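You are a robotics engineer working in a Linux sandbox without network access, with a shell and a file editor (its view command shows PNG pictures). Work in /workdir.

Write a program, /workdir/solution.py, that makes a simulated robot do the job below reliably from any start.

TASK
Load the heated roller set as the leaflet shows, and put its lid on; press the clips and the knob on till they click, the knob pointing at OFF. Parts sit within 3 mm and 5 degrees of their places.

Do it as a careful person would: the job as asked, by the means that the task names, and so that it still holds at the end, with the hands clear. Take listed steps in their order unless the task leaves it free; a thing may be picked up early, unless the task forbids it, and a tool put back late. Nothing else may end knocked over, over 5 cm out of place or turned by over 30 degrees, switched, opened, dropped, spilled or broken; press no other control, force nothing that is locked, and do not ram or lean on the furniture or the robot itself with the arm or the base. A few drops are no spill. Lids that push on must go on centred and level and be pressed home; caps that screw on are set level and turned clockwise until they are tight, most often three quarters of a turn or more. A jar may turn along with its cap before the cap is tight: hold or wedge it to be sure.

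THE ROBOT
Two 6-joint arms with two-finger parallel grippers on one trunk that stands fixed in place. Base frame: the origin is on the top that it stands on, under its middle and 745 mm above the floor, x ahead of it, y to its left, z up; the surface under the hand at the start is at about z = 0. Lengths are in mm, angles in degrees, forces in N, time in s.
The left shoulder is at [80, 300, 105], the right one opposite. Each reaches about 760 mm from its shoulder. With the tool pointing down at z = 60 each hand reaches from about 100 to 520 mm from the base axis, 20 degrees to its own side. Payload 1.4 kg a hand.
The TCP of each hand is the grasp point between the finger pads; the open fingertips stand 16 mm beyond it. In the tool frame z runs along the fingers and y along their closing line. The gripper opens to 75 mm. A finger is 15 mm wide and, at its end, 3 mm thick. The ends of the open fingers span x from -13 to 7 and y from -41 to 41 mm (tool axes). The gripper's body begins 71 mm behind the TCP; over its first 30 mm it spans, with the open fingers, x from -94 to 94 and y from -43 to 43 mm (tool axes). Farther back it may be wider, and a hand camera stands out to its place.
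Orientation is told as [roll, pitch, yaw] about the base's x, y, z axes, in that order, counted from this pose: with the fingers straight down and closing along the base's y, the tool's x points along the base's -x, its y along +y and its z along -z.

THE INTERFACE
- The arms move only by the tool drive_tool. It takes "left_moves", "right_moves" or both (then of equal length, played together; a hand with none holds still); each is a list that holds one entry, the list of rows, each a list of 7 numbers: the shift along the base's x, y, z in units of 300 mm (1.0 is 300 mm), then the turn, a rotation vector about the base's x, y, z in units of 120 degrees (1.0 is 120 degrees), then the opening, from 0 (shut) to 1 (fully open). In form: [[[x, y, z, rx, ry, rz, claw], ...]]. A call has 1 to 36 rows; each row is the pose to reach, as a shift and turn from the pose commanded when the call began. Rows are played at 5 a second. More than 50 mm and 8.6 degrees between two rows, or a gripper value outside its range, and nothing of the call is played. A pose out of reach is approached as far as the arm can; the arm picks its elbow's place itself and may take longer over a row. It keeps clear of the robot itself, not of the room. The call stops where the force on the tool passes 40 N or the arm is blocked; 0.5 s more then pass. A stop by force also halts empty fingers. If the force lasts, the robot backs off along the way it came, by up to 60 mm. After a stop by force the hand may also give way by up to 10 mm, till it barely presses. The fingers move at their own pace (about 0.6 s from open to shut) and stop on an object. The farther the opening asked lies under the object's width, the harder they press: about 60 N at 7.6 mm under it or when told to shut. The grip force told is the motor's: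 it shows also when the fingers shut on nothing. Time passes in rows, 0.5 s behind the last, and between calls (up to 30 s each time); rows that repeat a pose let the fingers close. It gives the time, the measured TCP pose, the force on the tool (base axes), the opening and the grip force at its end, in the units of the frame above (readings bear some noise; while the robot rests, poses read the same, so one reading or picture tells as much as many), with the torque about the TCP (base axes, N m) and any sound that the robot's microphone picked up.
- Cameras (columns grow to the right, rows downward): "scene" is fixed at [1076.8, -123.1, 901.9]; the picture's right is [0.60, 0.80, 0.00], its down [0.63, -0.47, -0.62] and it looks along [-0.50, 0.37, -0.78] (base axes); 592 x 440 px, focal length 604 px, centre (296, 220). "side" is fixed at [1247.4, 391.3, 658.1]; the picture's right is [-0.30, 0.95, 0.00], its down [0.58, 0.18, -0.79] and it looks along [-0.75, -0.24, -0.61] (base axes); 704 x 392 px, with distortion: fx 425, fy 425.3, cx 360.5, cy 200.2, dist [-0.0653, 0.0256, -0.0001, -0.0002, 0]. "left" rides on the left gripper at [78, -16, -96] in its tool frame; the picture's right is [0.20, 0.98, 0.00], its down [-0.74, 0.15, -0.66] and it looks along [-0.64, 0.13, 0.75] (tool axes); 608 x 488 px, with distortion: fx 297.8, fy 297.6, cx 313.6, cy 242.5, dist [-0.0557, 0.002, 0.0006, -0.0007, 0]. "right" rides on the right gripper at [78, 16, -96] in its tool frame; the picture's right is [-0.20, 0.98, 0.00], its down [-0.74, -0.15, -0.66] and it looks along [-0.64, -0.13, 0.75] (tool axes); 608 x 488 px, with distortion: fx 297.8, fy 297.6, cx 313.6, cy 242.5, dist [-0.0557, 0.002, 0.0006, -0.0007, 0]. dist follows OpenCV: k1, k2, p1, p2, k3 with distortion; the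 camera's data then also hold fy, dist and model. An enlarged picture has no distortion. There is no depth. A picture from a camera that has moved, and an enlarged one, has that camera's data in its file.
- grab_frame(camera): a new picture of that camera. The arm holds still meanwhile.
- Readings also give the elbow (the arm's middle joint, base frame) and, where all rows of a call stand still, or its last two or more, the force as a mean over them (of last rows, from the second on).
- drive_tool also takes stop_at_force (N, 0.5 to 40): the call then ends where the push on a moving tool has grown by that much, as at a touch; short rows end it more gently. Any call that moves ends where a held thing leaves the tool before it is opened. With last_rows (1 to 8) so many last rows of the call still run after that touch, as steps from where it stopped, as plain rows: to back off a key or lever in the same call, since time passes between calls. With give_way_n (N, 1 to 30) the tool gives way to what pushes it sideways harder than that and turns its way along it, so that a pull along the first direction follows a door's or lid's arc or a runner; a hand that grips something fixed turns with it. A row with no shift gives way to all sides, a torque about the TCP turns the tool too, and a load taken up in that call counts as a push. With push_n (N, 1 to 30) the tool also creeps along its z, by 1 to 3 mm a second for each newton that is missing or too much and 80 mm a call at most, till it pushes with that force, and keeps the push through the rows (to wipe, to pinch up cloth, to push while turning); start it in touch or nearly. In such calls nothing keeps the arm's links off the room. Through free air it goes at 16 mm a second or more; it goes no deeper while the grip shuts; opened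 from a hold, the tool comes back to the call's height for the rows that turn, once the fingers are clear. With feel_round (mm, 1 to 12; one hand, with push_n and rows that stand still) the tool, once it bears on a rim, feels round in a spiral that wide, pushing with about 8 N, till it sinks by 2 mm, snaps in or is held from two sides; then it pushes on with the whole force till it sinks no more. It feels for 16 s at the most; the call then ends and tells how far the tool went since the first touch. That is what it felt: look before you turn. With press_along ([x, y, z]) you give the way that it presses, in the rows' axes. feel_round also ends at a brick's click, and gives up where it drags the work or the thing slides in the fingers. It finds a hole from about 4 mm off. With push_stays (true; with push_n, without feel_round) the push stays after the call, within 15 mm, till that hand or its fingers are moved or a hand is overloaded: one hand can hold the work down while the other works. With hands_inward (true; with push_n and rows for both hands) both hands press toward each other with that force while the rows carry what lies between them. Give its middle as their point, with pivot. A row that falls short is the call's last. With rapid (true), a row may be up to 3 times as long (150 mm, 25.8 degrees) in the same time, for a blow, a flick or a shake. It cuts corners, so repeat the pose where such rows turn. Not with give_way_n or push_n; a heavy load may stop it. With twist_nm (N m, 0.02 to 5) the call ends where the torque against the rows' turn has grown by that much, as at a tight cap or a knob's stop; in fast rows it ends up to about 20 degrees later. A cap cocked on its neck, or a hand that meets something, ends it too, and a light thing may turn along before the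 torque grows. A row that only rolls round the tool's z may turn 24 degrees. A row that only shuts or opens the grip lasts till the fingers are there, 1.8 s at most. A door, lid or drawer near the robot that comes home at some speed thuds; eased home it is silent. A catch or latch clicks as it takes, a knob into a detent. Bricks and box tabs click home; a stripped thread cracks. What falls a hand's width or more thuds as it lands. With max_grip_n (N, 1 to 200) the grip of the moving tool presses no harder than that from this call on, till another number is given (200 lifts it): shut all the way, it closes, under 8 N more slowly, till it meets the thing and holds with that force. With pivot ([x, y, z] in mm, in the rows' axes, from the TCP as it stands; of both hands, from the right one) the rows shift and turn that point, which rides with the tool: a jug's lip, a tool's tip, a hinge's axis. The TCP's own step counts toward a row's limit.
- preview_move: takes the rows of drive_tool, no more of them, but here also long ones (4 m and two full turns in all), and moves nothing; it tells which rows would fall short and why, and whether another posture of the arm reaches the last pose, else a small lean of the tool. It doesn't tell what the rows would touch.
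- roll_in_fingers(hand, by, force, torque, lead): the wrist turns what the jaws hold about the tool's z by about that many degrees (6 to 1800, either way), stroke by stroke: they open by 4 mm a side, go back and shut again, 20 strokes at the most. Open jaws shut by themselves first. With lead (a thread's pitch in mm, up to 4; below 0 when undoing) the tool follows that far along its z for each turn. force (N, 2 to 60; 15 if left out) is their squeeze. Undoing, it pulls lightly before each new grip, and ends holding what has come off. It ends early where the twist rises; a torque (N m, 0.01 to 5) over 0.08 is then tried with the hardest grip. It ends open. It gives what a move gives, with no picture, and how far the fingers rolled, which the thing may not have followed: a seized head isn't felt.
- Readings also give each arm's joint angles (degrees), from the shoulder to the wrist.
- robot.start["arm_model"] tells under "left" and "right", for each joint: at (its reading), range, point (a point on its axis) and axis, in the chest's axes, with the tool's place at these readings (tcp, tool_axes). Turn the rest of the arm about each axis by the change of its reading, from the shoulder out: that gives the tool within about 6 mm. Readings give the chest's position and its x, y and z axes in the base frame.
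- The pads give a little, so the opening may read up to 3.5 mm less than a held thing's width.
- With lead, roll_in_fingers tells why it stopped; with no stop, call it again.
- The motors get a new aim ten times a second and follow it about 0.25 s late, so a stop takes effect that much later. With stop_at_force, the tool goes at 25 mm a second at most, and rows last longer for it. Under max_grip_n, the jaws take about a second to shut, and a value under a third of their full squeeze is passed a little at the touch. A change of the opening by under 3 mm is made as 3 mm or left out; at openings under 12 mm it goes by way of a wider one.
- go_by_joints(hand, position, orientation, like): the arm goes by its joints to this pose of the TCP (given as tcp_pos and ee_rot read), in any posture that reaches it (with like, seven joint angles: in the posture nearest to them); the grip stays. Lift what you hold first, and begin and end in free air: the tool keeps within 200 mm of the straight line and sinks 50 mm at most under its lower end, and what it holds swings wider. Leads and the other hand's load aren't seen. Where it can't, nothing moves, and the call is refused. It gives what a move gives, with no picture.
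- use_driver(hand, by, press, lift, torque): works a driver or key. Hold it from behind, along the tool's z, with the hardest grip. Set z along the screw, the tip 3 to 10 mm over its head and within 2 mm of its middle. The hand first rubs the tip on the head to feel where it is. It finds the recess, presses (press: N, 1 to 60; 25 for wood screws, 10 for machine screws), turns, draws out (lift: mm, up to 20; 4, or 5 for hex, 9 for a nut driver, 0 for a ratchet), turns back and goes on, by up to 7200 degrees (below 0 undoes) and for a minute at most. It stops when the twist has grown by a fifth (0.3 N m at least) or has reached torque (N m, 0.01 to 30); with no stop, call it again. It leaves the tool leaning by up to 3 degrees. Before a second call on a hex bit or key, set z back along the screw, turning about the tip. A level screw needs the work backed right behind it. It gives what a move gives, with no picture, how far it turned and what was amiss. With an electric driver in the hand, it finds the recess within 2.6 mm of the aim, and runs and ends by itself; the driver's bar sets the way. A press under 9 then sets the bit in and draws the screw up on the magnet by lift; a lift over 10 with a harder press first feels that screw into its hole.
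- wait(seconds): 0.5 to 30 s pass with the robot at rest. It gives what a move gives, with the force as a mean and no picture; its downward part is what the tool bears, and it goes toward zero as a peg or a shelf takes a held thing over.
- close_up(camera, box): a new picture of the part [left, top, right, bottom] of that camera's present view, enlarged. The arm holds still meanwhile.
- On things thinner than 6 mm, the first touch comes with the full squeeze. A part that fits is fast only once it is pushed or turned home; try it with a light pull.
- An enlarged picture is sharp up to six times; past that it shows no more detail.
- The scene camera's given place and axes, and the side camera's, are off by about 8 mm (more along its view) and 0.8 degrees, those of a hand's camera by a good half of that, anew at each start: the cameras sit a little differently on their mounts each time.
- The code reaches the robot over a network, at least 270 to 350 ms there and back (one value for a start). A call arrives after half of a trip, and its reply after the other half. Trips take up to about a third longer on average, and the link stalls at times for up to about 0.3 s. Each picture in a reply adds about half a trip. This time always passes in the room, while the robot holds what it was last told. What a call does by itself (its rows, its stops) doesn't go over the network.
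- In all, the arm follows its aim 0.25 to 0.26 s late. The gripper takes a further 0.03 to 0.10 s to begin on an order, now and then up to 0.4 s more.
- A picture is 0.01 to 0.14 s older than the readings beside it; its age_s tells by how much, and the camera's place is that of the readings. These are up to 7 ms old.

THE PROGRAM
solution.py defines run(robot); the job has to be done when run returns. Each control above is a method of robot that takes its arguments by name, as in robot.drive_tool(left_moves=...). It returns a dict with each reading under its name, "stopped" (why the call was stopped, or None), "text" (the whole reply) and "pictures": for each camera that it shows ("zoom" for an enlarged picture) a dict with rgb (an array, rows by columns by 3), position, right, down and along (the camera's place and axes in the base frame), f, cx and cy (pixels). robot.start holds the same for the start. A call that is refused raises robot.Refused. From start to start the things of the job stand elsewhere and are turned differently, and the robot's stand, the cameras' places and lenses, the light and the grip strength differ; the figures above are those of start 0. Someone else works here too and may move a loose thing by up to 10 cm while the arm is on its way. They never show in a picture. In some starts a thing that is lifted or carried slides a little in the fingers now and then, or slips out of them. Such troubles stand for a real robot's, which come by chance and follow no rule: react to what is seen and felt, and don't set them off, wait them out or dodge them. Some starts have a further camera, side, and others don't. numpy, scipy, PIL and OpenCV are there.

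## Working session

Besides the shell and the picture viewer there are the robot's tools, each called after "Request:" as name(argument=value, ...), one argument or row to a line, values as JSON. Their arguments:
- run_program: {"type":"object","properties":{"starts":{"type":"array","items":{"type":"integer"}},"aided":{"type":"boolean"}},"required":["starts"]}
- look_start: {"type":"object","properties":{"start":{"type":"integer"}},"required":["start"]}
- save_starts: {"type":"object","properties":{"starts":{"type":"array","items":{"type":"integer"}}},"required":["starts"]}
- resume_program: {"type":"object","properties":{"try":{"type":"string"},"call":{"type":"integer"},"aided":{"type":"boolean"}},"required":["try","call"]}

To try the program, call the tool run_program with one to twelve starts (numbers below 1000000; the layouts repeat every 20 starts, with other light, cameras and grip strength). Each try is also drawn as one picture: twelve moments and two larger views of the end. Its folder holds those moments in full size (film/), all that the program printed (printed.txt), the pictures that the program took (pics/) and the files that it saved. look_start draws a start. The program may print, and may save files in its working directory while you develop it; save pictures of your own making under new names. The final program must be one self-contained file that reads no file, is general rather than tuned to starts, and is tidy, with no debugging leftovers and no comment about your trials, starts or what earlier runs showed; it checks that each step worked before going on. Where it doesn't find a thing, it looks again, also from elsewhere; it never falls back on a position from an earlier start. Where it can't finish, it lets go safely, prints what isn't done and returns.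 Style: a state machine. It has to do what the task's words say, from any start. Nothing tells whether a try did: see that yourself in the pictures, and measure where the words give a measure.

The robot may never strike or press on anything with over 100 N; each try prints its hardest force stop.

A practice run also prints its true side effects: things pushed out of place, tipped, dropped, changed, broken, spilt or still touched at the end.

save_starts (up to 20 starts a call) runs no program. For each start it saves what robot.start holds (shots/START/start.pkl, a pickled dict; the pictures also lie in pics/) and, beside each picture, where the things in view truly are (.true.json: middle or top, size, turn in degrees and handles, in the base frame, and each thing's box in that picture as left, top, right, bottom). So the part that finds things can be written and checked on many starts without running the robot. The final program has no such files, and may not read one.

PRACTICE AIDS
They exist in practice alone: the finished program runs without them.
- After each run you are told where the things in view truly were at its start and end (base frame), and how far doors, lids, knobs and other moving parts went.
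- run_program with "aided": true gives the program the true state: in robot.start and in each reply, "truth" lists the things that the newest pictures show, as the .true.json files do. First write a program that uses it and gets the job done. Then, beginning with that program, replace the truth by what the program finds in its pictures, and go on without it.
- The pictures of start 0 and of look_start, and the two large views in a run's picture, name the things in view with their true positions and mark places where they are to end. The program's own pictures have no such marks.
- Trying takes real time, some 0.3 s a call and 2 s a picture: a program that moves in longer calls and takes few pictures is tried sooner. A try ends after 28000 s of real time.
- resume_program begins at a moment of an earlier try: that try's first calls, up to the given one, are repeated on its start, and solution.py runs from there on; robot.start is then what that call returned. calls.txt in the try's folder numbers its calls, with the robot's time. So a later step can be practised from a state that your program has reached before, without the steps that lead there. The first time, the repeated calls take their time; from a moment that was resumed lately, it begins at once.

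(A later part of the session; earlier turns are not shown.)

```bash
cd /workdir && sed -n 1,420p src/p7_task.py
```

```text
class Job:
    """One part to be put on its seat, which is given in the heater's axes.

    On its way there it may be used for some strokes that draw the lid nearer.
    """

    def __init__(self, make, seat, strokes=0):
        self.make, self.seat, self.strokes = make, Pose(seat), strokes
        self.name = make().name
        self.effort = self.misses = 0


class Loader:
    """The state machine. Each state is a method that returns the next one.

    find_heater -> calibrate -> search, and then for each part:
    choose -> approach -> grasp -> carry -> align -> insert -> release -> (press ->) verify.
    A part that cannot go on as it is held goes from carry to set_down and back to choose.
    The first roller goes from carry to hook and back, till the lid is in reach.
    The lid goes from choose by stretch to grasp, and ends in check_lid.
    From choose, pull_heater fetches a far heater nearer, and tell_ends and examine look how
    a roller or a clip has fallen. If the part cannot be taken, make_room picks something
    to set down elsewhere, or has push_heater move the heater off it.
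    A state that is interrupted is followed by recover, or by find_heater if the heater is lost.
    """

    MAX_EFFORT, TROUBLE_EFFORT, ELBOW_ROOM = 160, 10, 105
    BENCH = range(120, 921, 40), range(-60, 341, 40), [MAT]
    # Where the camera looks for parts: x, y, heading, lean, distance.
    SPOTS = [(480, 280, -70, 10, 230), (630, 280, -55, 30, 230), (800, 180, -20, 32, 440),
             (320, 240, -70, 0, 230), (240, 240, -90, 0, 230), (240, 110, -90, 0, 230),
             (330, 110, -70, 0, 230), (450, 40, -40, 20, 230)]

    def __init__(self, robot):
        self.pilot = Pilot(robot)
        self.arm, self.hand, self.heater = self.pilot.arm, self.pilot.hand, self.pilot.heater
        self.things = self.pilot.things
        self.jobs = ([Job(partial(Roller, size), post) for size in range(3)
                      for post in Heater.POSTS[size][::-1]]
                     + [Job(Clip, slot) for slot in Heater.SLOTS]
                     + [Job(Knob, Heater.SPINDLE), Job(Lid, Heater.LID_SEAT)])
        self.job.strokes = 6
        self.part = self.grasp_pose = None
        self.calibrated = False
        self.searches = self.spin = self.gap = 0
        self.pulls = 2

    @property
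    def job(self):
        return self.jobs[0]

    @property
    def seat(self):
        return self.heater @ self.job.seat

    @property
    def offset(self):
        """Where the part is, from its seat."""
        return self.seat.local(self.part.place)

    @property
    def overreach(self):
        """By how much the seat lies farther out than the arm can put a part with ease."""
        return norm((self.seat.place - self.pilot.kin.base)[:2]) - 664

    def loose(self, name=None):
        return [thing for thing in self.things if isinstance(thing, Part) and not thing.carrier
                and name in (None, thing.name)]

    def run(self, state):
        while self.jobs and self.job.effort < self.MAX_EFFORT:
            self.job.effort += 1
            state = self.attempt(state)
        if self.pilot.held:
            self.attempt(self.set_down)
        if self.pilot.held:
            self.attempt(self.put_down)
        self.attempt(self.withdraw)
        if self.jobs:
            print("Not done:", ", ".join(job.name for job in self.jobs))

    def attempt(self, state):
        try:
            return state()
        except (Interrupted, self.pilot.robot.Refused, ValueError, cv2.error) as trouble:
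            print(f"{state.__name__}: {trouble}")
            for job in self.jobs[:1]:
                job.effort += self.TROUBLE_EFFORT
            lost = isinstance(trouble, HeaterLost) or not self.calibrated
            return self.find_heater if lost else self.recover

    # Finding things

    def find_heater(self):
        pilot, calibration = self.pilot, self.pilot.calibration
        seated = [thing.hold.place for thing in self.things if thing.carrier is self.heater]
        filled = [[int(any(norm(post - place) < 1 for place in seated)) for post in row]
                  for row in Heater.POSTS]
        for heading, reach in ((-20, 400), (-20, 340), (5, 400), (-45, 400), (-20, 460)):
            place = pilot.kin.base + turn(2, heading) @ [reach, 0, 240 if seated else 190]
            pilot.go(Pose(place, hand_axes(heading, 22)))
            view, before = pilot.picture(), calibration.x.copy()
            score, calibration.x[calibration.HEATER] = find_heater(view, filled)
            pilot.place_view(view)
            if score > 0.15 and pilot.refit(view, 30):
                if self.heater not in self.things:
                    self.things.append(self.heater)
                return self.recover if self.calibrated else self.calibrate
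            calibration.x = before
            pilot.place_view(view)
        raise HeaterLost("the heater is not to be seen")

    def calibrate(self):
        """Looks at the posts from all sides, which shows how hand and camera truly lie."""
        for x, heading, lean, distance in (
                (20, -40, 20, 260), (0, -85, 15, 240), (60, -30, 45, 280), (90, -10, 55, 230),
                (0, 10, 25, 250), (-30, 40, 15, 230), (-70, -10, 5, 230)):
            view = self.pilot.look_at(self.heater.world([x, 0, 50]), heading, lean, distance)
            self.mind_heater(view)
        self.calibrated = True
        return self.search

    def mind_heater(self, view):
        """Looks at the heater from above if a view should have shown it and did not."""
        if view.heater_due and not view.heater_seen:
            self.check_heater()

    def check_heater(self):
        if not self.pilot.look_at(self.heater.world([10, 0, 50]), -22, 18, 260).heater_seen:
            raise HeaterLost("the heater is not where it was")

    def search(self):
        """Looks over the bench till it has seen all the parts that are still to go on.

        A lost lid stands tall, so the hand then keeps higher.
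        """
        spots = self.SPOTS
        if self.part:
            spots = sorted(spots, key=lambda spot: norm(self.part.place[:2] - spot[:2]))
        swing, views = (0, 35, -30)[self.searches % 3], []
        nearest = 380 if self.job.make is Lid else 0
        self.searches += 1
        for x, y, heading, lean, distance in spots:
            view = self.pilot.look_at(np.array([x, y, 30]), heading + swing, lean + abs(swing) / 3,
                                      max(distance, nearest))
            views.append(view)
            self.review(view)
            for job in {job.name: job for job in self.missing()}.values():
                self.discover(view, job.make, *self.BENCH)
            self.mind_heater(view)
            if not self.missing():
                break
        fallen = ([partial(FallenRoller, size) for size in range(3)]
                  + [partial(FallenClip, stance) for stance in FallenClip.STANCES])
        for view, make in product(views, fallen):
            if any(job.name == make().name for job in self.missing()):
                self.discover(view, make, *self.BENCH)
        if self.job.make is Lid and self.missing():
            x, y, z = self.seat.place
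            view = self.pilot.look_at(self.seat.place + 60 * Z, swing - 20, 20, 330)
            self.discover(view, Lid, [x], [y], [z, z + Roller.HEIGHT])
        if not self.loose(self.job.name):
            raise Interrupted(f"no {self.job.name} was found")
        return self.choose

    def missing(self):
        return [job for job in self.jobs
                if len(self.loose(job.name)) < sum(other.name == job.name for other in self.jobs)]

    def discover(self, view, make, *grid):
        """Adds the parts of one kind that a view shows standing near the places of a grid."""
        probe, found, tiles = make(), [], np.array(list(product(*grid)))
        reach = np.minimum(probe.RANGE, 4 * (view.place[2] - tiles[:, 2] - probe.bounds[1, 2]))
        near = norm(tiles - view.place) < reach
        for tile in tiles[near & view.shows(tiles + probe.bounds.mean(0))]:
            if probe.hunt(view, tile, 20, probe.CELL, probe.TURN_STEP) > 0.2:
                found.append((probe.refine(view), probe + 0))
        for _, pose in sorted(found, key=lambda item: -item[0]):
            part = make()
            part.move_to(pose)
            if all(thing.distances(part.world(part.skin)).min() > -3 for thing in self.things):
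                fitting, in_sight = part.fit([view], self.things, reach=0.75 * part.CELL)
                if fitting > 0.7 and in_sight > 0.6:
                    part.doubtful |= isinstance(part, Clip) and self.searches > 1
                    self.things.append(part)

    def locate(self, view, part):
        """Fits a loose part; tells whether it is there, or None if it is hidden."""
        before, standing = part + 0, part.axes[2, 2] > 0.99
        if standing:
            height = MAT if part.place[2] < MAT + 6 else part.place[2]
            part.move_to(Pose([*part.place[:2], height], turn(2, bearing(part.axes[:, 0]))))
        level = part + 0
        fitting, in_sight = part.fit([view], self.things)
        if standing and fitting < 0.85 and in_sight > 0.6:
            first = part + 0
            part.move_to(level)
            part.refine(view)
            rival = part.fit([view], self.things)
            if rival[0] > max(fitting + 0.1, 0.68) and rival[1] > 0.6:
                return True
            part.move_to(first)
        if fitting > 0.55 and in_sight > 0.35:
            return True
        part.move_to(before)
        return False if in_sight > 0.7 and fitting < 0.35 else None

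    def review(self, view):
        """Forgets the loose parts that are no longer where they were; tells whether all are."""
        gone = [part for part in self.loose() if norm(part.place - view.place) < part.RANGE - 90
                and self.locate(view, part) is False]
        for part in gone:
            self.things.remove(part)
        return not gone

    def forget(self, why):
        """Drops the part from what is known, so that it is searched for."""
        if self.part in self.things:
            self.things.remove(self.part)
        raise Interrupted(f"the {self.part.name} {why}")

    def confirm(self, view):
        """Makes sure that a view shows the part and its neighbours where they were."""
        if not self.review(view):
            raise Interrupted("things are not where they were")
        if not self.locate(view, self.part):
            self.forget("is not where it was")

    def tell_ends(self):
        """Finds out which way a fallen roller lies: its top has a white dot, its foot a bore."""
        pilot, fallen = self.pilot, self.part
        outward = bearing(fallen.middle - pilot.kin.base)
        along = outward + wrap(bearing(fallen.axes[:, 2]) - outward, 180)
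        marks = np.vstack([circle(0 * Z, radius, 8, ANY)[:, :3]
                           for radius in (1.5, fallen.radius - 2.5)])
        for heading, lean in product(along + np.array([0, 30, -30]), (15, 40)):
            self.confirm(pilot.look_at(fallen.middle, heading, lean, 190))
            view = pilot.picture(fallen.middle, 60)
            ends = [fallen, fallen @ Pose(fallen.HEIGHT * Z, turn(1, 180))]
            near, far = sorted(ends, key=lambda end: end.local(view.place)[2])
            eye, spots = near.local(view.place), near.world(marks)
            if -eye[2] > 0.3 * norm(eye) and fallen.in_sight(spots, view, self.things).all():
                whiteness = view.sample(view.rgb, view.pixels(spots)).min(-1)
                centre, face = np.median(whiteness.reshape(2, -1), 1)
                self.take_for(fallen.twin(), far if centre > 1.2 * face else near)
                return self.choose
        return self.make_room

    def examine(self):
        """Looks at a clip from two sides to tell whether it stands, or else how it lies."""
        pilot, spot, views, rivals = self.pilot, np.r_[self.part.middle[:2], MAT], [], []
        others = [thing for thing in self.things if thing is not self.part]
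        for side in (-50, 50):
            pilot.look_at(spot + 12 * Z, bearing(spot - pilot.kin.base) + side, 10, 190)
            views.append(pilot.picture(spot + 12 * Z, 50))
        for stance, view in product((Pose(), *FallenClip.STANCES), views):
            clip = FallenClip(stance)
            clip.hunt(view, spot, 20, clip.CELL, clip.TURN_STEP)
            clip.refine(view)
            for _ in range(2):
                fitting, in_sight = np.minimum([clip.fit([each], others) for each in views], 1).T
                rivals.append((fitting @ in_sight / (in_sight.sum() + 0.3), clip + 0))
                clip.swing(180)
        score, pose = max(rivals, key=lambda rival: rival[0])
        if score < 0.55:
            self.forget("is not to be made out")
        self.take_for(Clip(), pose)
        return self.choose

    def take_for(self, part, pose):
        """Puts another description of the part in the place of the present one."""
        part.move_to(pose)
        self.things[self.things.index(self.part)] = self.part = part

    # Fetching a part

    def putting_scores(self, part):
        """How well each of a part's grasps does at the seat, in the best of its like turns."""
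        grasps, spins, _ = part.grasps()
        if self.job.strokes:
            return 30 * (abs(grasps.axes[..., 2, 2] + np.cos(np.radians(30))) < 0.02)
        before = part + 0
        part.move_to(self.seat + -200 * Z)
        scores = self.pilot.rate((self.seat + part.DEPTHS[1] * Z) @ grasps,
                                 part.HOVER + 5 - part.DEPTHS[1], part.width + part.RELEASE)
        part.move_to(before)
        alike = (spins[0][:, None] - spins[0]) % part.SYMMETRY == 0
        return np.where(alike, scores[:, None], -100).max(-1)

    def best_grasp(self, part, putting, gap=16):
        """The score and pose of the best grasp among those with a putting score."""
        grasps, _, drawbacks = part.grasps()
        usable = putting > 0
        grasps = grasps[usable]
        rise = 110 if isinstance(part, Lid) and part.place[2] < Heater.DECK - 10 else 38
        taking = self.pilot.rate(part @ grasps, rise, part.width + gap)
        if not (taking > 0).any():
            return 0, None
        eyes = (part @ grasps + 15 * Z).world(self.pilot.calibration.mount_place)
        hidden = np.any([shaded(other.local(eyes * 0 + part.middle), other.local(eyes),
                                other.solids, 6) for other in self.things if other is not part], 0)
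        scores = (taking > 0) * (80 + taking + (putting - drawbacks)[usable] - 10 * hidden)
        return scores.max(), grasps[scores.argmax()]

    def pick(self, parts):
        """Picks the part and the grasp that leave most room where it lies and where it goes.

        Tells whether there is any grasp.
        """
        direct = self.putting_scores(parts[0])
        for self.gap, putting in product((16, 8), (direct, np.ones_like(direct))):
            choices = [(*self.best_grasp(part, putting, self.gap), part) for part in parts]
            score, self.grasp_pose, self.part = max(choices, key=lambda choice: choice[0])
            if score:
                break
        return score > 0

    def choose(self):
        """A part that sits badly on the heater comes first, and one that has fallen over last."""
        parts = self.loose(self.job.name)
        if not parts:
            return self.search
        if self.overreach > 0 and self.pulls:
            return self.pull_heater
        parts = ([part for part in parts if part.place[2] > Heater.DECK - 10]
                 or [part for part in parts if not (part.lies or part.doubtful)] or parts)
        for self.part in parts:
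            if isinstance(self.part, FallenRoller):
                return self.tell_ends
            if self.part.doubtful:
                return self.examine
        if self.pick(parts):
            return self.approach
        return self.stretch if isinstance(self.part, Lid) else self.make_room

    def make_room(self):
        """Takes a fallen part any way it can, or else moves the heater or a neighbour off."""
        if self.part.lies and isinstance(self.part, (Roller, Clip)):
            for by_ends in (False, True):
                self.take_for(self.part.as_fallen(by_ends), self.part)
                if self.pick([self.part]):
                    return self.approach
        x, y, z = self.heater.local(self.part.middle)
        if self.pulls and abs(x) < 175 and 95 < y < 135 and z < Heater.DECK:
            return self.push_heater
        stuck = self.part
        for other in sorted(self.loose(), key=lambda other: norm(other.middle - stuck.middle))[1:]:
            near = norm(other.middle - stuck.middle) < self.ELBOW_ROOM
            if near and not isinstance(other, Lid) and self.pick([other]):
                return self.approach
        self.part = stuck
        self.forget("is out of reach")

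    def approach(self):
        pilot, part, planned = self.pilot, self.part, self.part + 0
        self.arm.opening = part.width + self.gap
        pilot.go(part @ self.grasp_pose + 38 * Z)
        self.confirm(pilot.look())
        change = planned.inverse() @ part
        if norm(change.place) > 6 or norm(spin_of(change.axes)) > 8:
            return self.choose
        if self.gap < 16:
            pilot.settle(part @ self.grasp_pose + 28 * Z, within=1, tries=3)
        pilot.slide(part @ self.grasp_pose)
        if self.hand.place[2] > (part @ self.grasp_pose).place[2] + 14:
            raise Interrupted(f"a finger landed beside the {part.name}")
        if not self.review(pilot.look()):
            raise Interrupted("things are not where they were")
        pilot.settle(part @ self.grasp_pose, within=1.3, tries=3)
        return self.grasp

    # The heater, and the far lid

    def pull_heater(self):
        """Draws the heater a little toward the robot."""
        return self.move_heater(Heater.POSTS[PINK, 0], [0], -min(self.overreach + 16, 35) * X)

    def push_heater(self):
        """Pushes the heater a little aside, so that a finger fits between it and the part."""
        shift = min(147 - self.heater.local(self.part.middle)[1], 30)
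        return self.move_heater(Heater.POSTS[TEAL, 1], range(-90, -49, 5), -shift * Y)

    def move_heater(self, post, headings, shift):
        """Shifts the heater by a post or the roller on it, with the hand well along the force."""
        pilot = self.pilot
        self.pulls -= 1
        self.arm.opening = 36
        axes = hand_axes(*np.transpose(list(product(headings, range(40, 65, 4)))))
        grips = Pose(np.tile(post + 34 * Z, (len(axes), 1)), axes)
        scores = pilot.rate(self.heater @ grips, 48, self.arm.opening)
        if scores.max() < 0:
            return self.choose
        grip = grips[(scores + 60 * abs(axes[..., 2] @ shift) / norm(shift) * (scores > 0)).argmax()]
        pilot.go(self.heater @ grip + 48 * Z)
        self.mind_heater(pilot.look())
        pilot.slide(self.heater @ grip)
        pilot.settle(self.heater @ grip, within=1.5, tries=2)
        pilot.grip(0)
        start = self.hand.place
        try:
            pilot.drag(self.heater.axes @ shift)
        finally:
            pilot.calibration.shift_heater(self.hand.place - start)
            pilot.grip(36)
        pilot.rise(135)
        self.check_heater()
        return self.choose

    def sight_lid(self):
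        """Looks behind the heater for the lid."""
        for heading in (-15, 5, -35):
            known = self.loose(Lid.name)
            spot = known[0].middle if known else self.heater.world([275, 60, 50])
            view = self.pilot.look_at(spot, heading, 36, 380)
            if self.pilot.held:
                self.check_hold(view)
            self.review(view)
            if not self.loose(Lid.name):
```

```bash
cd /workdir && sed -n 420,810p src/p7_task.py
```

```text
            if not self.loose(Lid.name):
                self.discover(view, Lid, *(k + np.arange(-120, 121, 40) for k in spot[:2]), [MAT])
            for lid in self.loose(Lid.name):
                if self.locate(view, lid):
                    return lid
        raise Interrupted("the lid is not to be seen")

    def plan_pinch(self, lid):
        """The best pose for taking the lid's handle by the fingertips, and what it lacks.

        The camera then hangs low before the lid, and needs room beside the heater.
        """
        pilot = self.pilot
        lean, swing, depth = np.transpose(list(product(range(60, 87, 2), range(-25, 11, 5),
                                                       (11, 8, 5, 2))))
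        axes = hand_axes(bearing(lid.place - pilot.kin.base) + swing, lean)
        poses = Pose(lid.world(Lid.NECK * Z) + (depth - Hand.TIP)[:, None] * axes[..., 2], axes)
        q, short = pilot.calibration.solve(poses)
        gone = [part for part in self.loose() if part is not lid]
        room = pilot.room(q, lid.width + 16, loaded=False, without=gone)
        lack = (np.maximum(11 - depth, 0) + 0.7 * np.maximum(40 - q[:, 2], 0)
                + np.maximum(12 - room, 0) + 100 * ((short > 0.1) | (room < 2)))
        best = (lack + 0.03 * abs(swing) + 0.03 * lean).argmin()
        return poses[best], lack[best]

    def plan_hook(self, lid):
        """The tool pose that lays the held roller beside the lid's handle, and the stroke.

        The stroke goes sideways and as far inward as the slanted roller can draw the handle.
        """
        pilot, roller = self.pilot, self.part
        inward, aside, _ = self.heater.world(Lid.PARKING) - lid.place
        aside = aside if aside > max(15, -1.5 * inward) else -45
        stroke = np.array([np.clip(inward, -0.5 * abs(aside), 0), aside, 0])
        skew, slope, roll, overlap, lift = np.transpose(list(product(
            (0, 6, 12, 18), (8, 16, 24), range(0, 360, 10), (18, 12, 6), (2, 6))))
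        along = turn(2, bearing(stroke) - np.sign(aside) * (skew + 90))
        feet = lid.place + (along @ np.c_[overlap, np.full(len(lift), -np.sign(aside) * 38),
                                          Lid.TOP + roller.radius + lift][..., None])[..., 0]
        poses = Pose(feet, along @ turn(1, slope - 90) @ turn(2, roll)) @ roller.hold.inverse()
        stroke += 10 * stroke / norm(stroke)
        (q, short), (end, end_short) = (pilot.calibration.solve(poses + k * stroke) for k in (0, 1))
        fine = np.flatnonzero(np.maximum(short, end_short) < 0.1)
        if not len(fine):
            return None, None
        room = np.minimum(pilot.room(q[fine], loaded=False), pilot.room(end[fine], without=[lid]))
        scores = (np.interp(room, (0, 6, 14), (-40, -5, 0)) + 0.6 * np.minimum(q[fine, 2], 44)
                  + (0.8 * overlap - 0.3 * skew - 0.1 * slope - 0.4 * lift)[fine])
        best = fine[scores.argmax()]
        return (poses[best], stroke) if room[scores.argmax()] > 1 else (None, None)

    def hook(self):
        """Draws the lid into easy reach by its handle, with the held roller as a hook."""
        pilot = self.pilot
        self.job.strokes -= 1
        lid = self.sight_lid()
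        lack = self.plan_pinch(lid)[1]
        pose, stroke = self.plan_hook(lid) if lack > 8 - self.job.strokes else (None, None)
        if pose is None:
            self.job.strokes = 0
            return self.carry
        pilot.go(pose + 14 * Z)
        pilot.settle(pose, self.part.hold.place, within=2.5, tries=3, height=0.7)
        way = stroke / norm(stroke)
        pilot.slide(pose + stroke, speed=6, push=1.6 * way - 0.9 * Z)
        lid.place = lid.place + stroke - 10 * way
        pilot.slide(self.hand + (5 * Z - 14 * way))
        pilot.rise(135)
        return self.carry

    def stretch(self):
        """Reaches for a far lid. If it is too far, the last roller comes off to hook it anew."""
        pilot = self.pilot
        lid = self.part = self.sight_lid()
        pose, lack = self.plan_pinch(lid)
        if lack > 50:
            roller = [thing for thing in self.things if isinstance(thing, Roller)][-1]
            self.jobs.insert(0, Job(roller.twin, roller.hold.place, 4))
            roller.attach(None)
            self.jobs[1].effort += 3 * self.TROUBLE_EFFORT
            return self.choose
        self.arm.opening = lid.width + 16
        pilot.travel(pilot.calibration.solve(pose)[0] - 18 * SHOULDER + 38 * WRIST)
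        self.confirm(pilot.look())
        pose, lack = self.plan_pinch(lid)
        if lack > 50:
            return self.stretch
        pilot.go(pose + 14 * Z)
        if pilot.settle(pose, Hand.TIP * Z, within=3, tries=6, height=0.8) > 6:
            raise Interrupted("the hand does not come to its place")
        return self.grasp

    # Carrying a part

    def grasp(self):
        pilot, part = self.pilot, self.part
        pilot.grip(0)
        if not part.width - part.GIVE < self.arm.width < part.width + 4:
            raise Interrupted(f"the fingers did not close on the {part.name}")
        part.squeeze(self.hand)
        self.arm.payload = part.weight
        pilot.slide(self.hand + 25 * Z)
        return self.carry

    def check_hold(self, view):
        """Measures how the part lies between the fingers, taking it as unmoved if that fits.

        The less of it is seen, the better any other pose has to fit.
        """
        part = self.part
        if self.arm.width < part.width - part.GIVE:
            raise Interrupted(f"the {part.name} slipped out")
        if part.bounds[1, 2] < 40:
            view = self.pilot.picture(part.middle, 28)
        before, best, found = part + 0, 0, None
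        near, far = [1.5, 0.7, 1.5, 0.6, 1.2, part.TWIST], [6, 1.5, 6, 1, 10, 3 * part.TWIST]
        for spread, reach, slid in ((near, 3, 0), (far, 10, 0), (far, 10, 9), (far, 10, 18)):
            part.move_to(before + -slid * Z)
            fitting, seen = part.fit([view], self.things, np.array(spread), self.hand.axes, reach)
            score = fitting if spread is near else fitting - 0.12 / np.clip(seen, 0.25, 0.8)
            if fitting > 0.55 and score > best:
                best, found = score, part + 0
            if best > 0.76:
                break
        part.move_to(found or before)
        part.attach(self.hand)
        if part.held_badly or not (found or isinstance(part, Lid)):
            raise Interrupted(f"the {part.name} is not between the fingers as it should be")

    def rests(self):
        """Where the part may be set down on the mat, away from any that has fallen over.

        A roller that is held flat rests on its side. The lid needs room to be lifted again,
        and may also rest across the rollers.
        """
        part = self.part
        spots = np.array(list(product(range(215, 381, 20), range(50, 300, 33), range(0, 360, 20))))
        rests = Pose(spots * [1, 1, 0] + MAT * Z, turn(2, spots[:, 2]))
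        for other in self.loose():
            if other.lies:
                rests = rests[norm(rests.place - other.middle) > self.ELBOW_ROOM + 10]
        flat = isinstance(part, Roller) and abs(part.hold.axes[2, 2]) < 0.45
        if flat or isinstance(part, FallenRoller):
            return rests @ part.on_its_side @ Pose(axes=turn(2, -bearing(part.hold.axes[2])))
        if not isinstance(part, Lid):
            return rests @ part.stance
        skins = rests.world(part.skin[:, None])
        rests = rests[(self.pilot.leaflet.distances(skins).min(0) > 38)
                      & (skins[..., 1].max(0) < max(self.BENCH[1]))]
        top = self.heater @ Pose([Heater.LID_SEAT + [0, -6, Roller.HEIGHT]] * 2, turn(2, [90, -90]))
        return Pose(np.r_[rests.place, top.place], np.r_[rests.axes, top.axes])

    def retaking(self, twin, rest, putting):
        """The score of the best grasp that a twin of the held part would allow on a rest."""
        twin.move_to(rest)
        self.things.append(twin)
        score = self.best_grasp(twin, putting)[0]
        self.things.remove(twin)
        return score

    def set_down(self):
        """Puts the part down to take it anew, if it can in a way that brings it to its seat."""
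        pilot, part, rests = self.pilot, self.part, self.rests()
        poses = rests @ part.hold.inverse() + 20 * Z
        q = pilot.calibration.solve(poses)[0]
        easy = (q[:, 0] < 58) & (q[:, 2] < 146) & (abs(q[:, 4] - 90) < 58)
        scores = np.zeros(len(q))
        scores[easy] = pilot.rate(poses[easy] + -6 * Z, 30, part.width + 16, loaded=True)
        twin = part.twin()
        direct, order = self.putting_scores(twin), np.argsort(-scores)[:(scores > 0).sum()]
        for putting in (direct, np.ones_like(direct)):
            retakes = ((self.retaking(twin, rests[i], putting), i) for i in order)
            choices = list(islice(((score + scores[i], i) for score, i in retakes if score), 15))
            for _, i in sorted(choices, reverse=True):
                if pilot.route(q[i]):
                    return self.lower(rests[i])
        raise Interrupted(f"there is no room to set the {part.name} down")

    def lower(self, rest):
        pilot, part = self.pilot, self.part
        pose = rest @ part.hold.inverse()
        pilot.go(pose + 20 * Z)
        pilot.settle(pose + 10 * Z, part.hold.place, 2, 2, part.LEVER)
        pilot.slide(pose + -1 * Z, speed=6)
        self.let_go(16)
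        part.move_to(Pose([*part.place[:2], rest.place[2]], rest.axes))
        pilot.rise(part.clear_level)
        self.review(pilot.look_at(part.middle, bearing(part.place - pilot.kin.base), 0, 280))
        return self.choose

    def let_go(self, gap):
        if self.arm.payload:
            self.arm.payload = 0.0
            self.pilot.drive([self.arm.q])
        self.part.attach(None)
        self.pilot.grip(self.arm.width + gap + 1.5)

    # Putting it on

    def tool_for(self, height, spin_by=None):
        """The tool pose that holds the part upright at a height over its seat.

        After each miss it lies a little farther aside, on a spiral.
        """
        axes = turn(2, self.spin if spin_by is None else spin_by)
        aside = 1.1 * np.sqrt(self.job.misses % 9) * turn(2, 137.5 * self.job.misses) @ X
        return self.seat @ Pose(aside + height * Z, axes) @ self.part.hold.inverse()

    def settle_at(self, height, within, tries):
        part = self.part
        return self.pilot.settle(self.tool_for(height), part.hold.place, within, tries, part.LEVER)

    def carry(self):
        pilot, part = self.pilot, self.part
        if part.held_badly or part.name != self.job.name:
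            return self.set_down
        if self.job.strokes:
            return self.hook
        spins = np.arange(0, 360, part.SYMMETRY)
        scores = pilot.rate(self.tool_for(part.DEPTHS[1], spins), part.HOVER - part.DEPTHS[1],
                            part.width + part.RELEASE)
        if scores.max() < 0:
            return self.set_down
        self.spin = spins[scores.argmax()]
        if isinstance(part, Lid):
            over = pilot.calibration.solve(self.tool_for(part.HOVER))[0]
            return self.align if pilot.route(over) else self.set_down
        over = self.tool_for(part.HOVER + 16)
        back = over.axes[:, 2] * [1, 1, 0]
        pilot.go(over + -100 * back * norm(back))
        view = pilot.look()
        self.check_hold(view)
        self.mind_heater(view)
        return self.align

    def align(self):
        pilot, part = self.pilot, self.part
        pilot.go(self.tool_for(part.HOVER))
        self.check_hold(pilot.look())
        for height in part.STOPS:
            self.settle_at(self.offset[2] - 4, 2, 2)
            pilot.slide(self.tool_for(height))
            if self.offset[2] > height + 9:
                return self.release
            self.check_hold(pilot.look())
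        if self.settle_at(part.ENTRY + 3.5, 0.45 + 0.45 * part.LEVER, 7) > 2 + 2 * part.LEVER:
            raise Interrupted("the hand does not come to its place")
        return self.insert

    def insert(self):
        pilot, part = self.pilot, self.part
        self.arm.clicked = False
        heights = np.arange(part.DEPTHS[0], part.DEPTHS[1] + 1, 2.0)
        roomy = pilot.rate(self.tool_for(0) + heights[:, None] * Z, 0, part.width + part.RELEASE)
        self.settle_at(part.ENTRY - 5, 0, 1)
        pilot.slide(self.tool_for(min(heights[roomy > 0], default=heights[-1])), speed=8)
        pilot.calibration.doubt_heater(0.3)
        if isinstance(part, Lid):
            return self.release
        if self.offset[2] > part.ENGAGED or norm(self.offset[:2]) > 9:
            self.job.misses += 1
            pilot.slide(self.hand + (part.HOVER - self.offset[2]) * Z)
            if self.job.misses % 3 == 0:
                self.check_heater()
                return self.carry
            return self.align
        if isinstance(part, Knob):
            self.push_home(self.hand + (1 - self.offset[2]) * Z)
        return self.release

    def push_home(self, pose):
        """Presses toward a pose, harder and harder and rocking at last, till it clicks."""
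        for force, rock in ((12, 0), (22, 0), (31, 0), (38, 0), (38, 2), (38, -2), (43, 0)):
            q = self.pilot.calibration.solve(pose @ Pose(axes=turn(1, rock)))[0]
            if self.arm.clicked or self.arm.follow([q], -force * Z):
                break
        self.pilot.drive([self.arm.q])

    def release(self):
        part, level = self.part, self.part.clear_level
        self.let_go(part.RELEASE)
        if isinstance(part, Lid):
            self.pilot.rise(level)
            return self.check_lid
        part.move_to(self.seat)
        part.attach(self.heater)
        self.pilot.rise(max(level, part.clear_level))
        return self.press if part.CLICKS and not self.arm.clicked else self.verify

    def press(self):
        """Takes the part anew, with the hand nearly upright, and presses it home."""
        pilot, part = self.pilot, self.part
        self.arm.opening = part.width + 6
        pilot.go(self.seat @ part.PRESS + 22 * Z)
        pilot.look()
        if not self.is_seated(pilot.picture(part.middle, 35), 6):
            return self.verify
        pose = self.seat @ part.PRESS
        pilot.settle(pose + 15 * Z, within=0.9, tries=3)
        pilot.slide(pose, speed=6)
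        if self.hand.place[2] > pose.place[2] + 7:
            raise Interrupted(f"a finger landed on the {part.name}")
        pilot.grip(0)
        if abs(self.arm.width - part.width) > 5:
            raise Interrupted(f"the fingers did not close on the {part.name}")
        self.push_home(pose)
        if not self.arm.clicked:
            raise Interrupted(f"the {part.name} did not click")
        return self.release

    def is_seated(self, view, within=4):
        """Whether a view shows the part on its seat, give or take some mm."""
        part = self.part
        part.move_to(self.seat)
        fitting, in_sight = part.fit([view], self.things, np.array([1.5, 1.5, 4, 1.5, 1.5, 3]))
        swing = norm(spin_of(self.seat.axes.T @ part.axes))
        return fitting > 0.55 and in_sight > 0.3 and abs(self.offset).max() < within and swing < 8

    def verify(self):
        """Looks whether the part sits on its seat; one that sits askew is taken anew."""
        pilot, part, views = self.pilot, self.part, []
        for heading in (None, -50, 10, -20):
            pilot.sync()
            view = pilot.look() if heading is None else pilot.look_at(part.middle, heading, 20, 180)
            views.append(pilot.picture(part.middle, 28) if isinstance(part, Knob) else view)
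            if self.is_seated(views[-1], 4 if self.arm.clicked or not part.CLICKS else 6):
                return self.press if part.CLICKS and not self.arm.clicked else self.next_job
        part.attach(None)
        for rise in np.arange(0, part.ENTRY + 10, 10):
            part.move_to(self.seat + rise * Z)
            fitting, in_sight = part.fit(views[1:], self.things, np.array([5, 5, 6, 10, 10, 10]),
                                         reach=10)
            if fitting > 0.7 and in_sight > 0.8:
                return self.choose
        self.forget("is not on its seat")

    def check_lid(self):
        """Measures from two sides how the lid sits; unless it sits well it is taken anew."""
        pilot, lid = self.pilot, self.part
        views = [pilot.look_at(self.seat.place + 50 * Z, heading, 15, 300) for heading in (-70, 20)]
        for view in views:
            self.locate(view, lid)
        fitting, _ = lid.fit(views, self.things, np.array([4, 4, 4, 2, 2, 3]))
        if fitting < 0.55:
            self.forget("is not where it was let go")
        if self.offset[2] > 2.2 or lid.axes[2, 2] < np.cos(np.radians(1.5)):
            return self.choose
        lid.move_to(Pose([*lid.place[:2], Heater.DECK], turn(2, bearing(lid.axes[:, 0]))))
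        lid.fit(views, self.things, np.array([3, 3, 0.5, 0.15, 0.15, 2]))
        if norm(self.offset[:2]) > (2 if self.job.effort < self.MAX_EFFORT / 2 else 2.8):
            return self.choose
        return self.next_job

    def next_job(self):
        self.jobs.pop(0)
        self.part = None
        return self.choose

    # Troubles and the end

    def recover(self):
        pilot, part = self.pilot, self.part
        if pilot.held and self.arm.width > part.width - part.GIVE:
            pilot.rise(130)
            return self.carry
        if pilot.held and isinstance(part, Roller) and norm(self.offset[:2]) < 5:
            part.move_to(self.seat)
            part.attach(self.heater)
        elif pilot.held:
            self.things.remove(part)
        self.arm.payload = 0.0
        pilot.grip(max(self.arm.opening, self.arm.width + 6))
        pilot.rise(135)
        return self.verify if part in self.things and part.carrier else self.search

    def put_down(self):
        self.pilot.sink()
        self.let_go(16)

    def withdraw(self):
        self.pilot.grip(max(self.arm.opening, self.arm.width + 6))
        self.pilot.rise(170)
        self.pilot.go(Pose(self.pilot.kin.base + [300, 0, 220], hand_axes(-10, 15)))


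def run(robot):
    loader = Loader(robot)
    loader.run(loader.find_heater)
```

```bash
cd /workdir && cat src/p4_things.py
```

```text
MAT = 9.0


class Pose:
    """A place and axes, or a batch of them."""

    def __init__(self, place=0 * Z, axes=np.eye(3)):
        self.place, self.axes = np.array(place, float), np.array(axes, float)

    def local(self, points):
        return (points - self.place) @ self.axes

    def world(self, points):
        return self.place + (self.axes @ np.asarray(points, float)[..., None])[..., 0]

    def __matmul__(self, other):
        return Pose(self.world(other.place), self.axes @ other.axes)

    def __add__(self, shift):
        return Pose(self.place + shift, self.axes)

    def __getitem__(self, index):
        return Pose(self.place[index], self.axes[index])

    def inverse(self):
        return Pose(-self.place @ self.axes, self.axes.T)

    def move_to(self, pose):
        self.place, self.axes = pose.place.copy(), pose.axes.copy()


class Thing(Pose):
    """A rigid thing: its pose, its solids and the edges by which it is seen."""

    colour = None

    def __init__(self, solids):
        super().__init__()
        self.solids = np.array(solids)
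        self.carrier = self.hold = None

    def edges(self, eye):
        """The edges seen from an eye, all in the thing's own axes."""
        raise NotImplementedError

    def attach(self, carrier):
        """From now on the thing moves with the carrier, or with nothing."""
        self.carrier, self.hold = carrier, carrier and carrier.inverse() @ self

    def world_edges(self, view):
        edges = self.edges(self.local(view.place))
        edges[:, :9] = (edges[:, :9].reshape(-1, 3, 3) @ self.axes.T).reshape(-1, 9)
        edges[:, :3] += self.place
        return edges

    def seen_edges(self, view, things):
        edges = self.world_edges(view)
        return edges[self.in_sight(edges[:, :3], view, things)]

    def in_sight(self, points, view, things):
        seen = view.shows(points)
        for other in things:
            if other is not self and other.colour != TINT and seen.any():
                seen[seen] = ~shaded(other.local(points[seen]), other.local(view.place),
                                     other.solids, 0.8)
        return seen

    def distances(self, points):
        return distances(self.local(points), self.solids)

    @cached_property
    def bounds(self):
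        """The lowest and the highest corner of a box round the solids."""
        middles, halves = self.solids[:, :3], self.solids[:, 3:6]
        return np.array([(middles - halves).min(0), (middles + halves).max(0)])

    @cached_property
    def skin(self):
        """Points spread over the solids' surfaces."""
        points = []
        for solid in self.solids:
            counts = np.clip(solid[3:6] // 6 + 2, 3, 9).astype(int)
            grid = np.array(list(product(*(np.linspace(-1, 1, count) for count in counts))))
            grid = grid[abs(grid).max(1) == 1]
            if solid[6]:
                grid[:, :2] /= np.maximum(norm(grid[:, :2]), 1)[:, None]
            points.append(solid[:3] + grid * solid[3:6])
        return np.vstack(points)


class Heater(Thing):
    """Its origin is on the table under its middle; x runs from the rail to the far posts."""

    DECK, POST_TOP = 51.2, 96.0
    POSTS = np.array([[[-40 + 52 * i, 52 * (size - 1), 51.2] for i in range(4)]
                      for size in range(3)])
    POST_RADII, RING_RADII = (8, 6.5, 5), (19.9, 17, 13.9)
    SLOTS = np.array([[-118, y, 51.2] for y in (-72, -38, -4, 30)])
    SPINDLE, LID_SEAT = np.array([-118, 72, 52.5]), np.array([38, 0, 51.2])

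    def __init__(self):
        super().__init__(
            [box((-155, 155), (-95, 95), (MAT, 51)), cylinder(*self.SPINDLE[:2], 3, (51, 64)),
             box((-120.5, -115.5), (-89, 47), (51, 69))]
            + [box((-126, -110), (y - 3.5, y + 3.5), (51, 72)) for y in range(-89, 48, 34)]
            + [box((x - 1, x + 1), (-86, 86), (51, 57.5)) for x in (-73, 149)]
            + [box((-74, 150), (y - 1, y + 1), (51, 57.5)) for y in (-85.3, 85.3)]
            + [cylinder(x, y, self.POST_RADII[size], (51, self.POST_TOP - 1))
               for size in range(3) for x, y, _ in self.POSTS[size]])

    def edges(self, eye):
        edges = [rim(self.SPINDLE, 8, 16, DARK, eye, 1),
                 rim(self.SPINDLE - 1.3 * Z, 8, 16, DARK, eye, -1)]
        for size, row in enumerate(self.POSTS):
            radius = self.POST_RADII[size]
            for post in row:
                edges += [circle(post, self.RING_RADII[size], 24, size),
                          flanks(post + 8 * Z, radius, 33, 4, ANY, eye)]
        edges = np.vstack(edges)
        near = norm(eye - edges[:, :3]) < min(450, 5 * (eye[2] - self.DECK))
        return edges[near & ~shaded(edges[:, :3], eye, self.solids, -0.5)]


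class Part(Thing):
    """A loose thing that goes on the heater; its origin is the middle of its foot.

    SYMMETRY: the turn that leaves it alike. FLATS: the turn from one flat to the next, if any.
    TWIST: how far it may turn in the fingers.
    GRASP, LEANS, SPINS: where the TCP takes it, and from which ways.
    HOVER, ENTRY: the heights over its seat at which it is clear, and meets what guides it.
    STOPS: the heights between those two at which the way down is checked.
    DEPTHS: the heights over its seat between which it is taken down to be let go.
    ENGAGED: the height under which its seat keeps it upright.
    RELEASE: how far the fingers then open. LEVER: the mm that a degree of turn counts for.
    GIVE: how far the fingers may shut under its width. stance: how it is looked for.
    lift: how much higher it is taken when it lies, so that the fingertips clear the mat.
    doubtful: whether it takes a closer look to tell if it stands.
    """

    colour, weight, stance, lift, doubtful = DARK, 0.0, Pose(), 0.0, False
    SYMMETRY, FLATS, TWIST, LEVER, GIVE, CLICKS = 360, None, 0.8, 0.35, 9, False
    RANGE, CELL, TURN_STEP, STOPS = 420, 4, 30, ()
    RESTING = np.array([5, 5, 1, 0.4, 0.4, 10])

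    @property
    def middle(self):
        return self.world(self.bounds.mean(0))

    @property
    def clear_level(self):
        """The height at which the hand is clear of it."""
        return self.place[2] + self.bounds[1, 2] + 13

    @property
    def lies(self):
        return self.axes[2, 2] < 0.5

    @property
    def held_badly(self):
        """Whether it has slid down to the fingertips."""
        return self.hold.inverse().place[2] > self.GRASP[2] + 10

    def twin(self):
        """A new, upright part of the same kind."""
        return type(self)()

    def swing(self, degrees):
        """Turns it about the upright line through its middle."""
        self.move_to(Pose(self.middle, turn(2, degrees)) @ (self + -self.middle))

    def grasps(self):
        """Tool poses in the part's axes, by lean and spin, with their spins and drawbacks."""
        leans, spins = np.meshgrid(self.LEANS, self.SPINS, indexing="ij")
        drawbacks = 0.35 * abs(leans) + 2 * abs(wrap(spins, self.FLATS or 1))
        places = turn(2, spins) @ self.GRASP + self.lies * self.lift * self.axes[2]
        return Pose(places, hand_axes(spins, leans)), spins, drawbacks

    def squeeze(self, hand):
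        """The hand has shut on the part, which centres it and turns its flats to the pads."""
        self.attach(hand)
        if self.FLATS:
            skew = wrap(bearing(self.hold.axes[1]) - 90, self.FLATS)
            self.hold.axes = self.hold.axes @ turn(2, skew)
        self.hold.place[1] -= self.hold.world(self.GRASP[2] * Z)[1]

    def stands_out(self, edges, view, things):
        """Which edges are in sight and not seen against a part of the same colour."""
        seen = self.in_sight(edges[:, :3], view, things)
        beyond = edges[:, :3] + 2 * (edges[:, :3] - view.place)
        for other in things:
            if other is not self and other.colour == self.colour:
                seen &= ~shaded(other.local(edges[:, :3]), other.local(beyond), other.solids, 1.5)
        return seen

    def fit(self, views, things, spread=None, frame=np.eye(3), reach=5.0):
        """Moves the part to where its edges show in some views, if they do.

        The spread tells how far it may be off along and about the frame's axes.
        Gives the share of the edges in sight that fit, and how well it is in sight.
        """
        before, middle = self + 0, self.middle
        basis = np.kron(np.eye(2), frame) * (self.RESTING if spread is None else spread)
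        state, fitting, in_sight = np.zeros(6), 0, 0
        for share in (1, 0.5, 0.25, 0):
            sightings, fitting, in_sight = [], 0, 0
            for view in views:
                edges = self.world_edges(view)
                seen = self.stands_out(edges, view, things)
                limit = max(share * reach * view.focal / max(norm(middle - view.place), 40), 2.5)
                sightings.append(Sighting(view, self, edges[seen], limit))
                in_sight += seen.sum() / np.clip(len(edges), 30, 60)
            sought = sum(sighting.sought for sighting in sightings)
            if sought < 12 or sum(len(sighting.points) for sighting in sightings) < 8:
                break
            for _ in range(3):
                miss, twists, weights = map(np.concatenate, zip(
                    *(sighting.misses(middle) for sighting in sightings)))
                rows = twists @ basis
                state = np.linalg.solve(np.eye(6) + rows.T * weights @ rows,
                                        rows.T * weights @ (rows @ state - miss))
                shift, swing = np.split(basis @ state, 2)
                self.place = middle + shift + spin(swing) @ (before.place - middle)
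                self.axes = spin(swing) @ before.axes
            fitting = (abs(miss) < 0.7 + 0.4 * norm(twists[:, :3])).sum() / sought
        if fitting < 0.55 or state @ state > 25:
            self.move_to(before)
            return min(fitting, 0.5), in_sight
        return fitting, in_sight

    def hunt(self, view, middle, half, cell, step):
        """Sets the part on its best-showing pose in a square of places; gives its score."""
        span = np.arange(-half, half + 0.01, cell)
        shifts = np.array(list(product(span, span, [0])))
        swings = wrap(np.arange(0, self.SYMMETRY, step), self.SYMMETRY)
        best = (-1, None)
        for heading in bearing(self.axes[:, 1]) - 90 + swings:
            self.move_to(Pose(middle, turn(2, heading)) @ self.stance)
            scores = view.votes(self.world_edges(view), shifts, 0.8 * cell)
            if scores.max() > best[0]:
                best = (scores.max(), self + shifts[scores.argmax()])
        self.move_to(best[1])
        return best[0]

    def refine(self, view):
        """Hunts more finely, close to where the part is."""
        cell, middle = 0.375 * self.CELL, (self @ self.stance.inverse()).place
        return self.hunt(view, middle, 3 * cell, cell, min(self.TURN_STEP, 30) / 2.5)


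class Fallen(Part):
    """A part on its side that is taken only to get it to a better place.

    It is taken across its length or by its ends, at OFFSETS from its middle and SKEWS.
    """

    held_badly, by_ends, FLATS, OFFSETS, SKEWS = True, False, None, (0,), (0,)

    def grasps(self):
        ways = np.array(list(product((0, 180), self.SKEWS, self.OFFSETS)))
        leans, index = np.meshgrid(range(-40, 61, 10), range(len(ways)), indexing="ij")
        ends, skews, along = np.moveaxis(ways[index], -1, 0)
        spins, along = ends + skews + 90 * self.by_ends, along * (not self.by_ends)
        places = self.world(self.GRASP + along[..., None] * Z) + self.lift * Z
        poses = Pose(places, hand_axes(bearing(self.axes[:, 2]) + spins, leans))
        return self.inverse() @ poses, spins, 0.35 * abs(leans) + 0.2 * abs(along) + abs(skews)

    def squeeze(self, hand):
        self.swing(wrap(bearing(hand.axes[:, 1]) - bearing(self.axes[:, 2]), 90))
        Part.squeeze(self, hand)


class Roller(Part):
    SYMMETRY, HEIGHT = 10, 62.0
    GRASP, LEANS, SPINS = np.array([0, 0, 52]), [*range(20, 73, 4), 90, -90], range(0, 360, 10)
    HOVER, ENTRY, ENGAGED, DEPTHS, RELEASE = 54, 45, 35, (16, 30), 10

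    def __init__(self, size):
        self.colour, self.radius = size, 16.5 - 3 * size
        self.width, self.lift = 2 * self.radius, 20.5 - self.radius
        self.name = ("large", "medium", "small")[size] + " roller"
        self.on_its_side = Pose([-self.HEIGHT / 2, 0, self.radius], turn(1, 90))
        super().__init__([cylinder(0, 0, self.radius, (0, self.HEIGHT))])

    def twin(self):
        return Roller(self.colour)

    def as_fallen(self, by_ends):
        return FallenRoller(self.colour, by_ends)

    def squeeze(self, hand):
        """The pads also lay its axis in their plane."""
        axis, closing, gripped = self.axes[:, 2], hand.axes[:, 1], self.world(self.GRASP)
        self.axes = spin(np.degrees(axis @ closing) * np.cross(closing, axis)) @ self.axes
        self.place = gripped - self.axes @ self.GRASP
        super().squeeze(hand)

    def edges(self, eye):
        """Seen at a glancing angle the top loses its colour, and its whole rim shows."""
        top, slant = self.HEIGHT * Z, (eye[2] - self.HEIGHT) / norm(eye[:2])
        edges = [circle(top, self.radius, 24, ANY) if 0.02 < slant < 0.35
                 else rim(top, self.radius, 24, self.colour, eye, 1),
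                 flanks(9 * Z, self.radius - 1.2, 42, 9, self.colour, eye)]
        if not isinstance(self.carrier, Heater):
            edges.append(rim(0 * Z, self.radius, 24, self.colour, eye, -1))
        if slant > 0.35:
            edges.append(circle(top, 3.1, 8, BRIGHT))
        return np.vstack(edges)


class FallenRoller(Fallen, Roller):
    """Either end may be its top."""

    SYMMETRY, TURN_STEP, OFFSETS = 180, 15, (-22, 0, 22)
    GRASP = np.array([0, 0, Roller.HEIGHT / 2])

    def __init__(self, size, by_ends=False):
        super().__init__(size)
        self.stance, self.by_ends = self.on_its_side, by_ends
        if by_ends:
            self.width = self.HEIGHT

    def edges(self, eye):
        edges = super().edges(eye)
        return edges[edges[:, 9] != BRIGHT]


class Clip(Part):
    """Its jaws face each other along x; the slot between them runs along y.

    It is taken across its jaws only to get it out of a tight place.
    """

    name, width, lift = "clip", 24.0, 10.5
    SYMMETRY, FLATS, GIVE, CLICKS, HEIGHT = 180, 90, 13, True, 36.0
    GRASP, LEANS = np.array([-4, 0, 33]), range(16, 53, 4)
    SPINS = [end + skew for end in (0, 180) for skew in (-22, -11, 0, 11, 22, 90)]
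    HOVER, ENTRY, ENGAGED, DEPTHS, RELEASE = 30, 21, 14.3, (6, 12), 3
    PRESS = Pose([-3, 0, 40], hand_axes(0, 13))
    JAW = [(3.2, 17.5), (3.2, 4), (5, 0), (10.4, 0), (10.4, 9), (8.5, 17), (8.25, 36), (6, 36),
           (2, 22.4)]
    PROFILE = np.vstack([JAW, np.flip(JAW, 0) * [-1, 1]])
    SECTION = cv2.fillPoly(np.zeros((400, 400), np.uint8), [np.int32(4 * PROFILE + [200, 128])], 1)

    def __init__(self):
        super().__init__([box((-10, 10), (-12, 12), (0, 14)),
                          box((-8.4, 8.4), (-12, 12), (14, self.HEIGHT))])

    def twin(self):
        return Clip()

    def as_fallen(self, by_ends):
        level = Pose([*self.middle[:2], MAT], turn(2, bearing(self.axes[:, 2])))
        return FallenClip(level.inverse() @ self, by_ends)

    @property
    def held_badly(self):
        return super().held_badly or abs(self.hold.axes[1, 0]) > 0.7

    def grasps(self):
        poses, spins, drawbacks = super().grasps()
        return poses, spins, drawbacks + 60 * (spins % 180 == 90)

    def edges(self, eye):
        """The edges beside which the eye sees past the clip."""
        edges = prism(self.PROFILE, 12, 2.2, DARK, eye)
        across = np.cross(edges[:, :3] - eye, edges[:, 3:6])
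        across *= (np.sign((across * edges[:, 6:9]).sum(1)) / (norm(across) + 1e-9))[:, None]
        sights = edges[:, :3] + 1.5 * across - eye
        shares = 1 + np.arange(-40, 41, 1.5) / norm(sights)[:, None]
        x, y, z = np.moveaxis(eye + shares[..., None] * sights[:, None], -1, 0)
        inside = self.SECTION[tuple(np.int32(np.clip([4 * z + 128, 4 * x + 200], 0, 399)))]
        return edges[~(inside * (abs(y) < 12)).any(1)]


class FallenClip(Fallen, Clip):
    """It lies on a jaw or on a flat side."""

    SYMMETRY, TURN_STEP, SKEWS = 360, 20, (-22, -11, 0, 11, 22)
    GRASP, doubtful = np.array([0, 0, Clip.HEIGHT / 2]), True
    STANCES = Pose([-18, 0, 11.1], turn(1, 94.6)), Pose([-18, 0, 12], turn(1, 90) @ turn(2, 90))

    def __init__(self, stance, by_ends=False):
        super().__init__()
        self.stance, self.by_ends = stance, by_ends
        if by_ends:
            self.width = self.HEIGHT


class Knob(Part):
    """Its pointer lies along x."""

    name, width = "knob", 26.5
    HEIGHT, RADIUS, TWIST, CLICKS, TURN_STEP = 17.1, 13.6, 4, True, 360
    GRASP, LEANS, SPINS = np.array([-2, 0, 20]), (12, 16), range(0, 360, 10)
    HOVER, ENTRY, ENGAGED, DEPTHS, RELEASE = 21, 11.5, 8.5, (1, 1), 8
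    PRESS = Pose([-2, 0, 20], hand_axes(0, 13))

    def __init__(self):
        super().__init__([cylinder(0, 0, self.RADIUS, (0, self.HEIGHT))])

    def edges(self, eye):
        top = self.HEIGHT * Z
        return np.vstack(
            [rim(top, self.RADIUS - 0.6, 28, DARK, eye, 1),
             rim(0 * Z, self.RADIUS - 0.35, 28, DARK, eye, -1),
             flanks(Z, self.RADIUS, self.HEIGHT - 2, 4, DARK, eye),
             segment(top + [1.3, -1, 0], top + [1.3, 1, 0], -X, 2, BRIGHT)]
            + [segment(top + [2, 1.3 * side, 0], top + [12, 1.3 * side, 0], side * Y, 8, BRIGHT)
               for side in (-1, 1)])


class Lid(Part):
    """A clear box, long along x, with a handle of a stem and a head on its top."""

    name, width, colour, weight = "lid", 26.5, TINT, 1.5
    SYMMETRY, TWIST, LEVER, CELL, TURN_STEP = 180, 1.5, 1.6, 8, 6
    GRASP, LEANS, SPINS = np.array([0, 0, 94]), range(36, 61, 4), range(0, 360, 5)
    HOVER, STOPS, ENTRY, DEPTHS, RELEASE = 76, (48, 17), 7.5, (-2, -2), 16
    TOP, NECK, HEAD, RANGE, RESTING = 72.0, 92.0, 96.0, 560, np.array([6, 6, 2, 0.7, 0.7, 4])
    PARKING = np.array([241, 124, MAT])
    BODY_SHAPE = rounded((97.4, 71.7), [(0, 9.4), (65.8, 9.4), (70.9, 8.2), (72.1, 4.5)])
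    HEAD_SHAPE = rounded((0, 0), [(87.8, 11), (90.8, 13.6), (95.2, 13.6), (95.8, 11)])

    def __init__(self):
        super().__init__([box((-107, 107), (-81, 81), (0, self.TOP)),
                          cylinder(0, 0, 11, (self.TOP, 90)), cylinder(0, 0, 14, (90, self.HEAD))])

    @cached_property
    def skin(self):
        """The box is open below."""
        points = super().skin
        return points[(abs(points) > [100, 75, 70]).any(1)]

    def edges(self, eye):
        head = outline(self.HEAD_SHAPE, 2.5, TINT, eye)
        pieces = [outline(self.BODY_SHAPE, 8, TINT, eye), head[head[:, 8] > -0.5],
                  flanks((self.TOP + 3) * Z, 10.6, 11, 6, TINT, eye)]
        hiding = self.solids[1:], self.solids[:1], self.solids[::2]
        return np.vstack([edges[~shaded(edges[:, :3], eye, solids, 0.3)]
                          for edges, solids in zip(pieces, hiding)])
```

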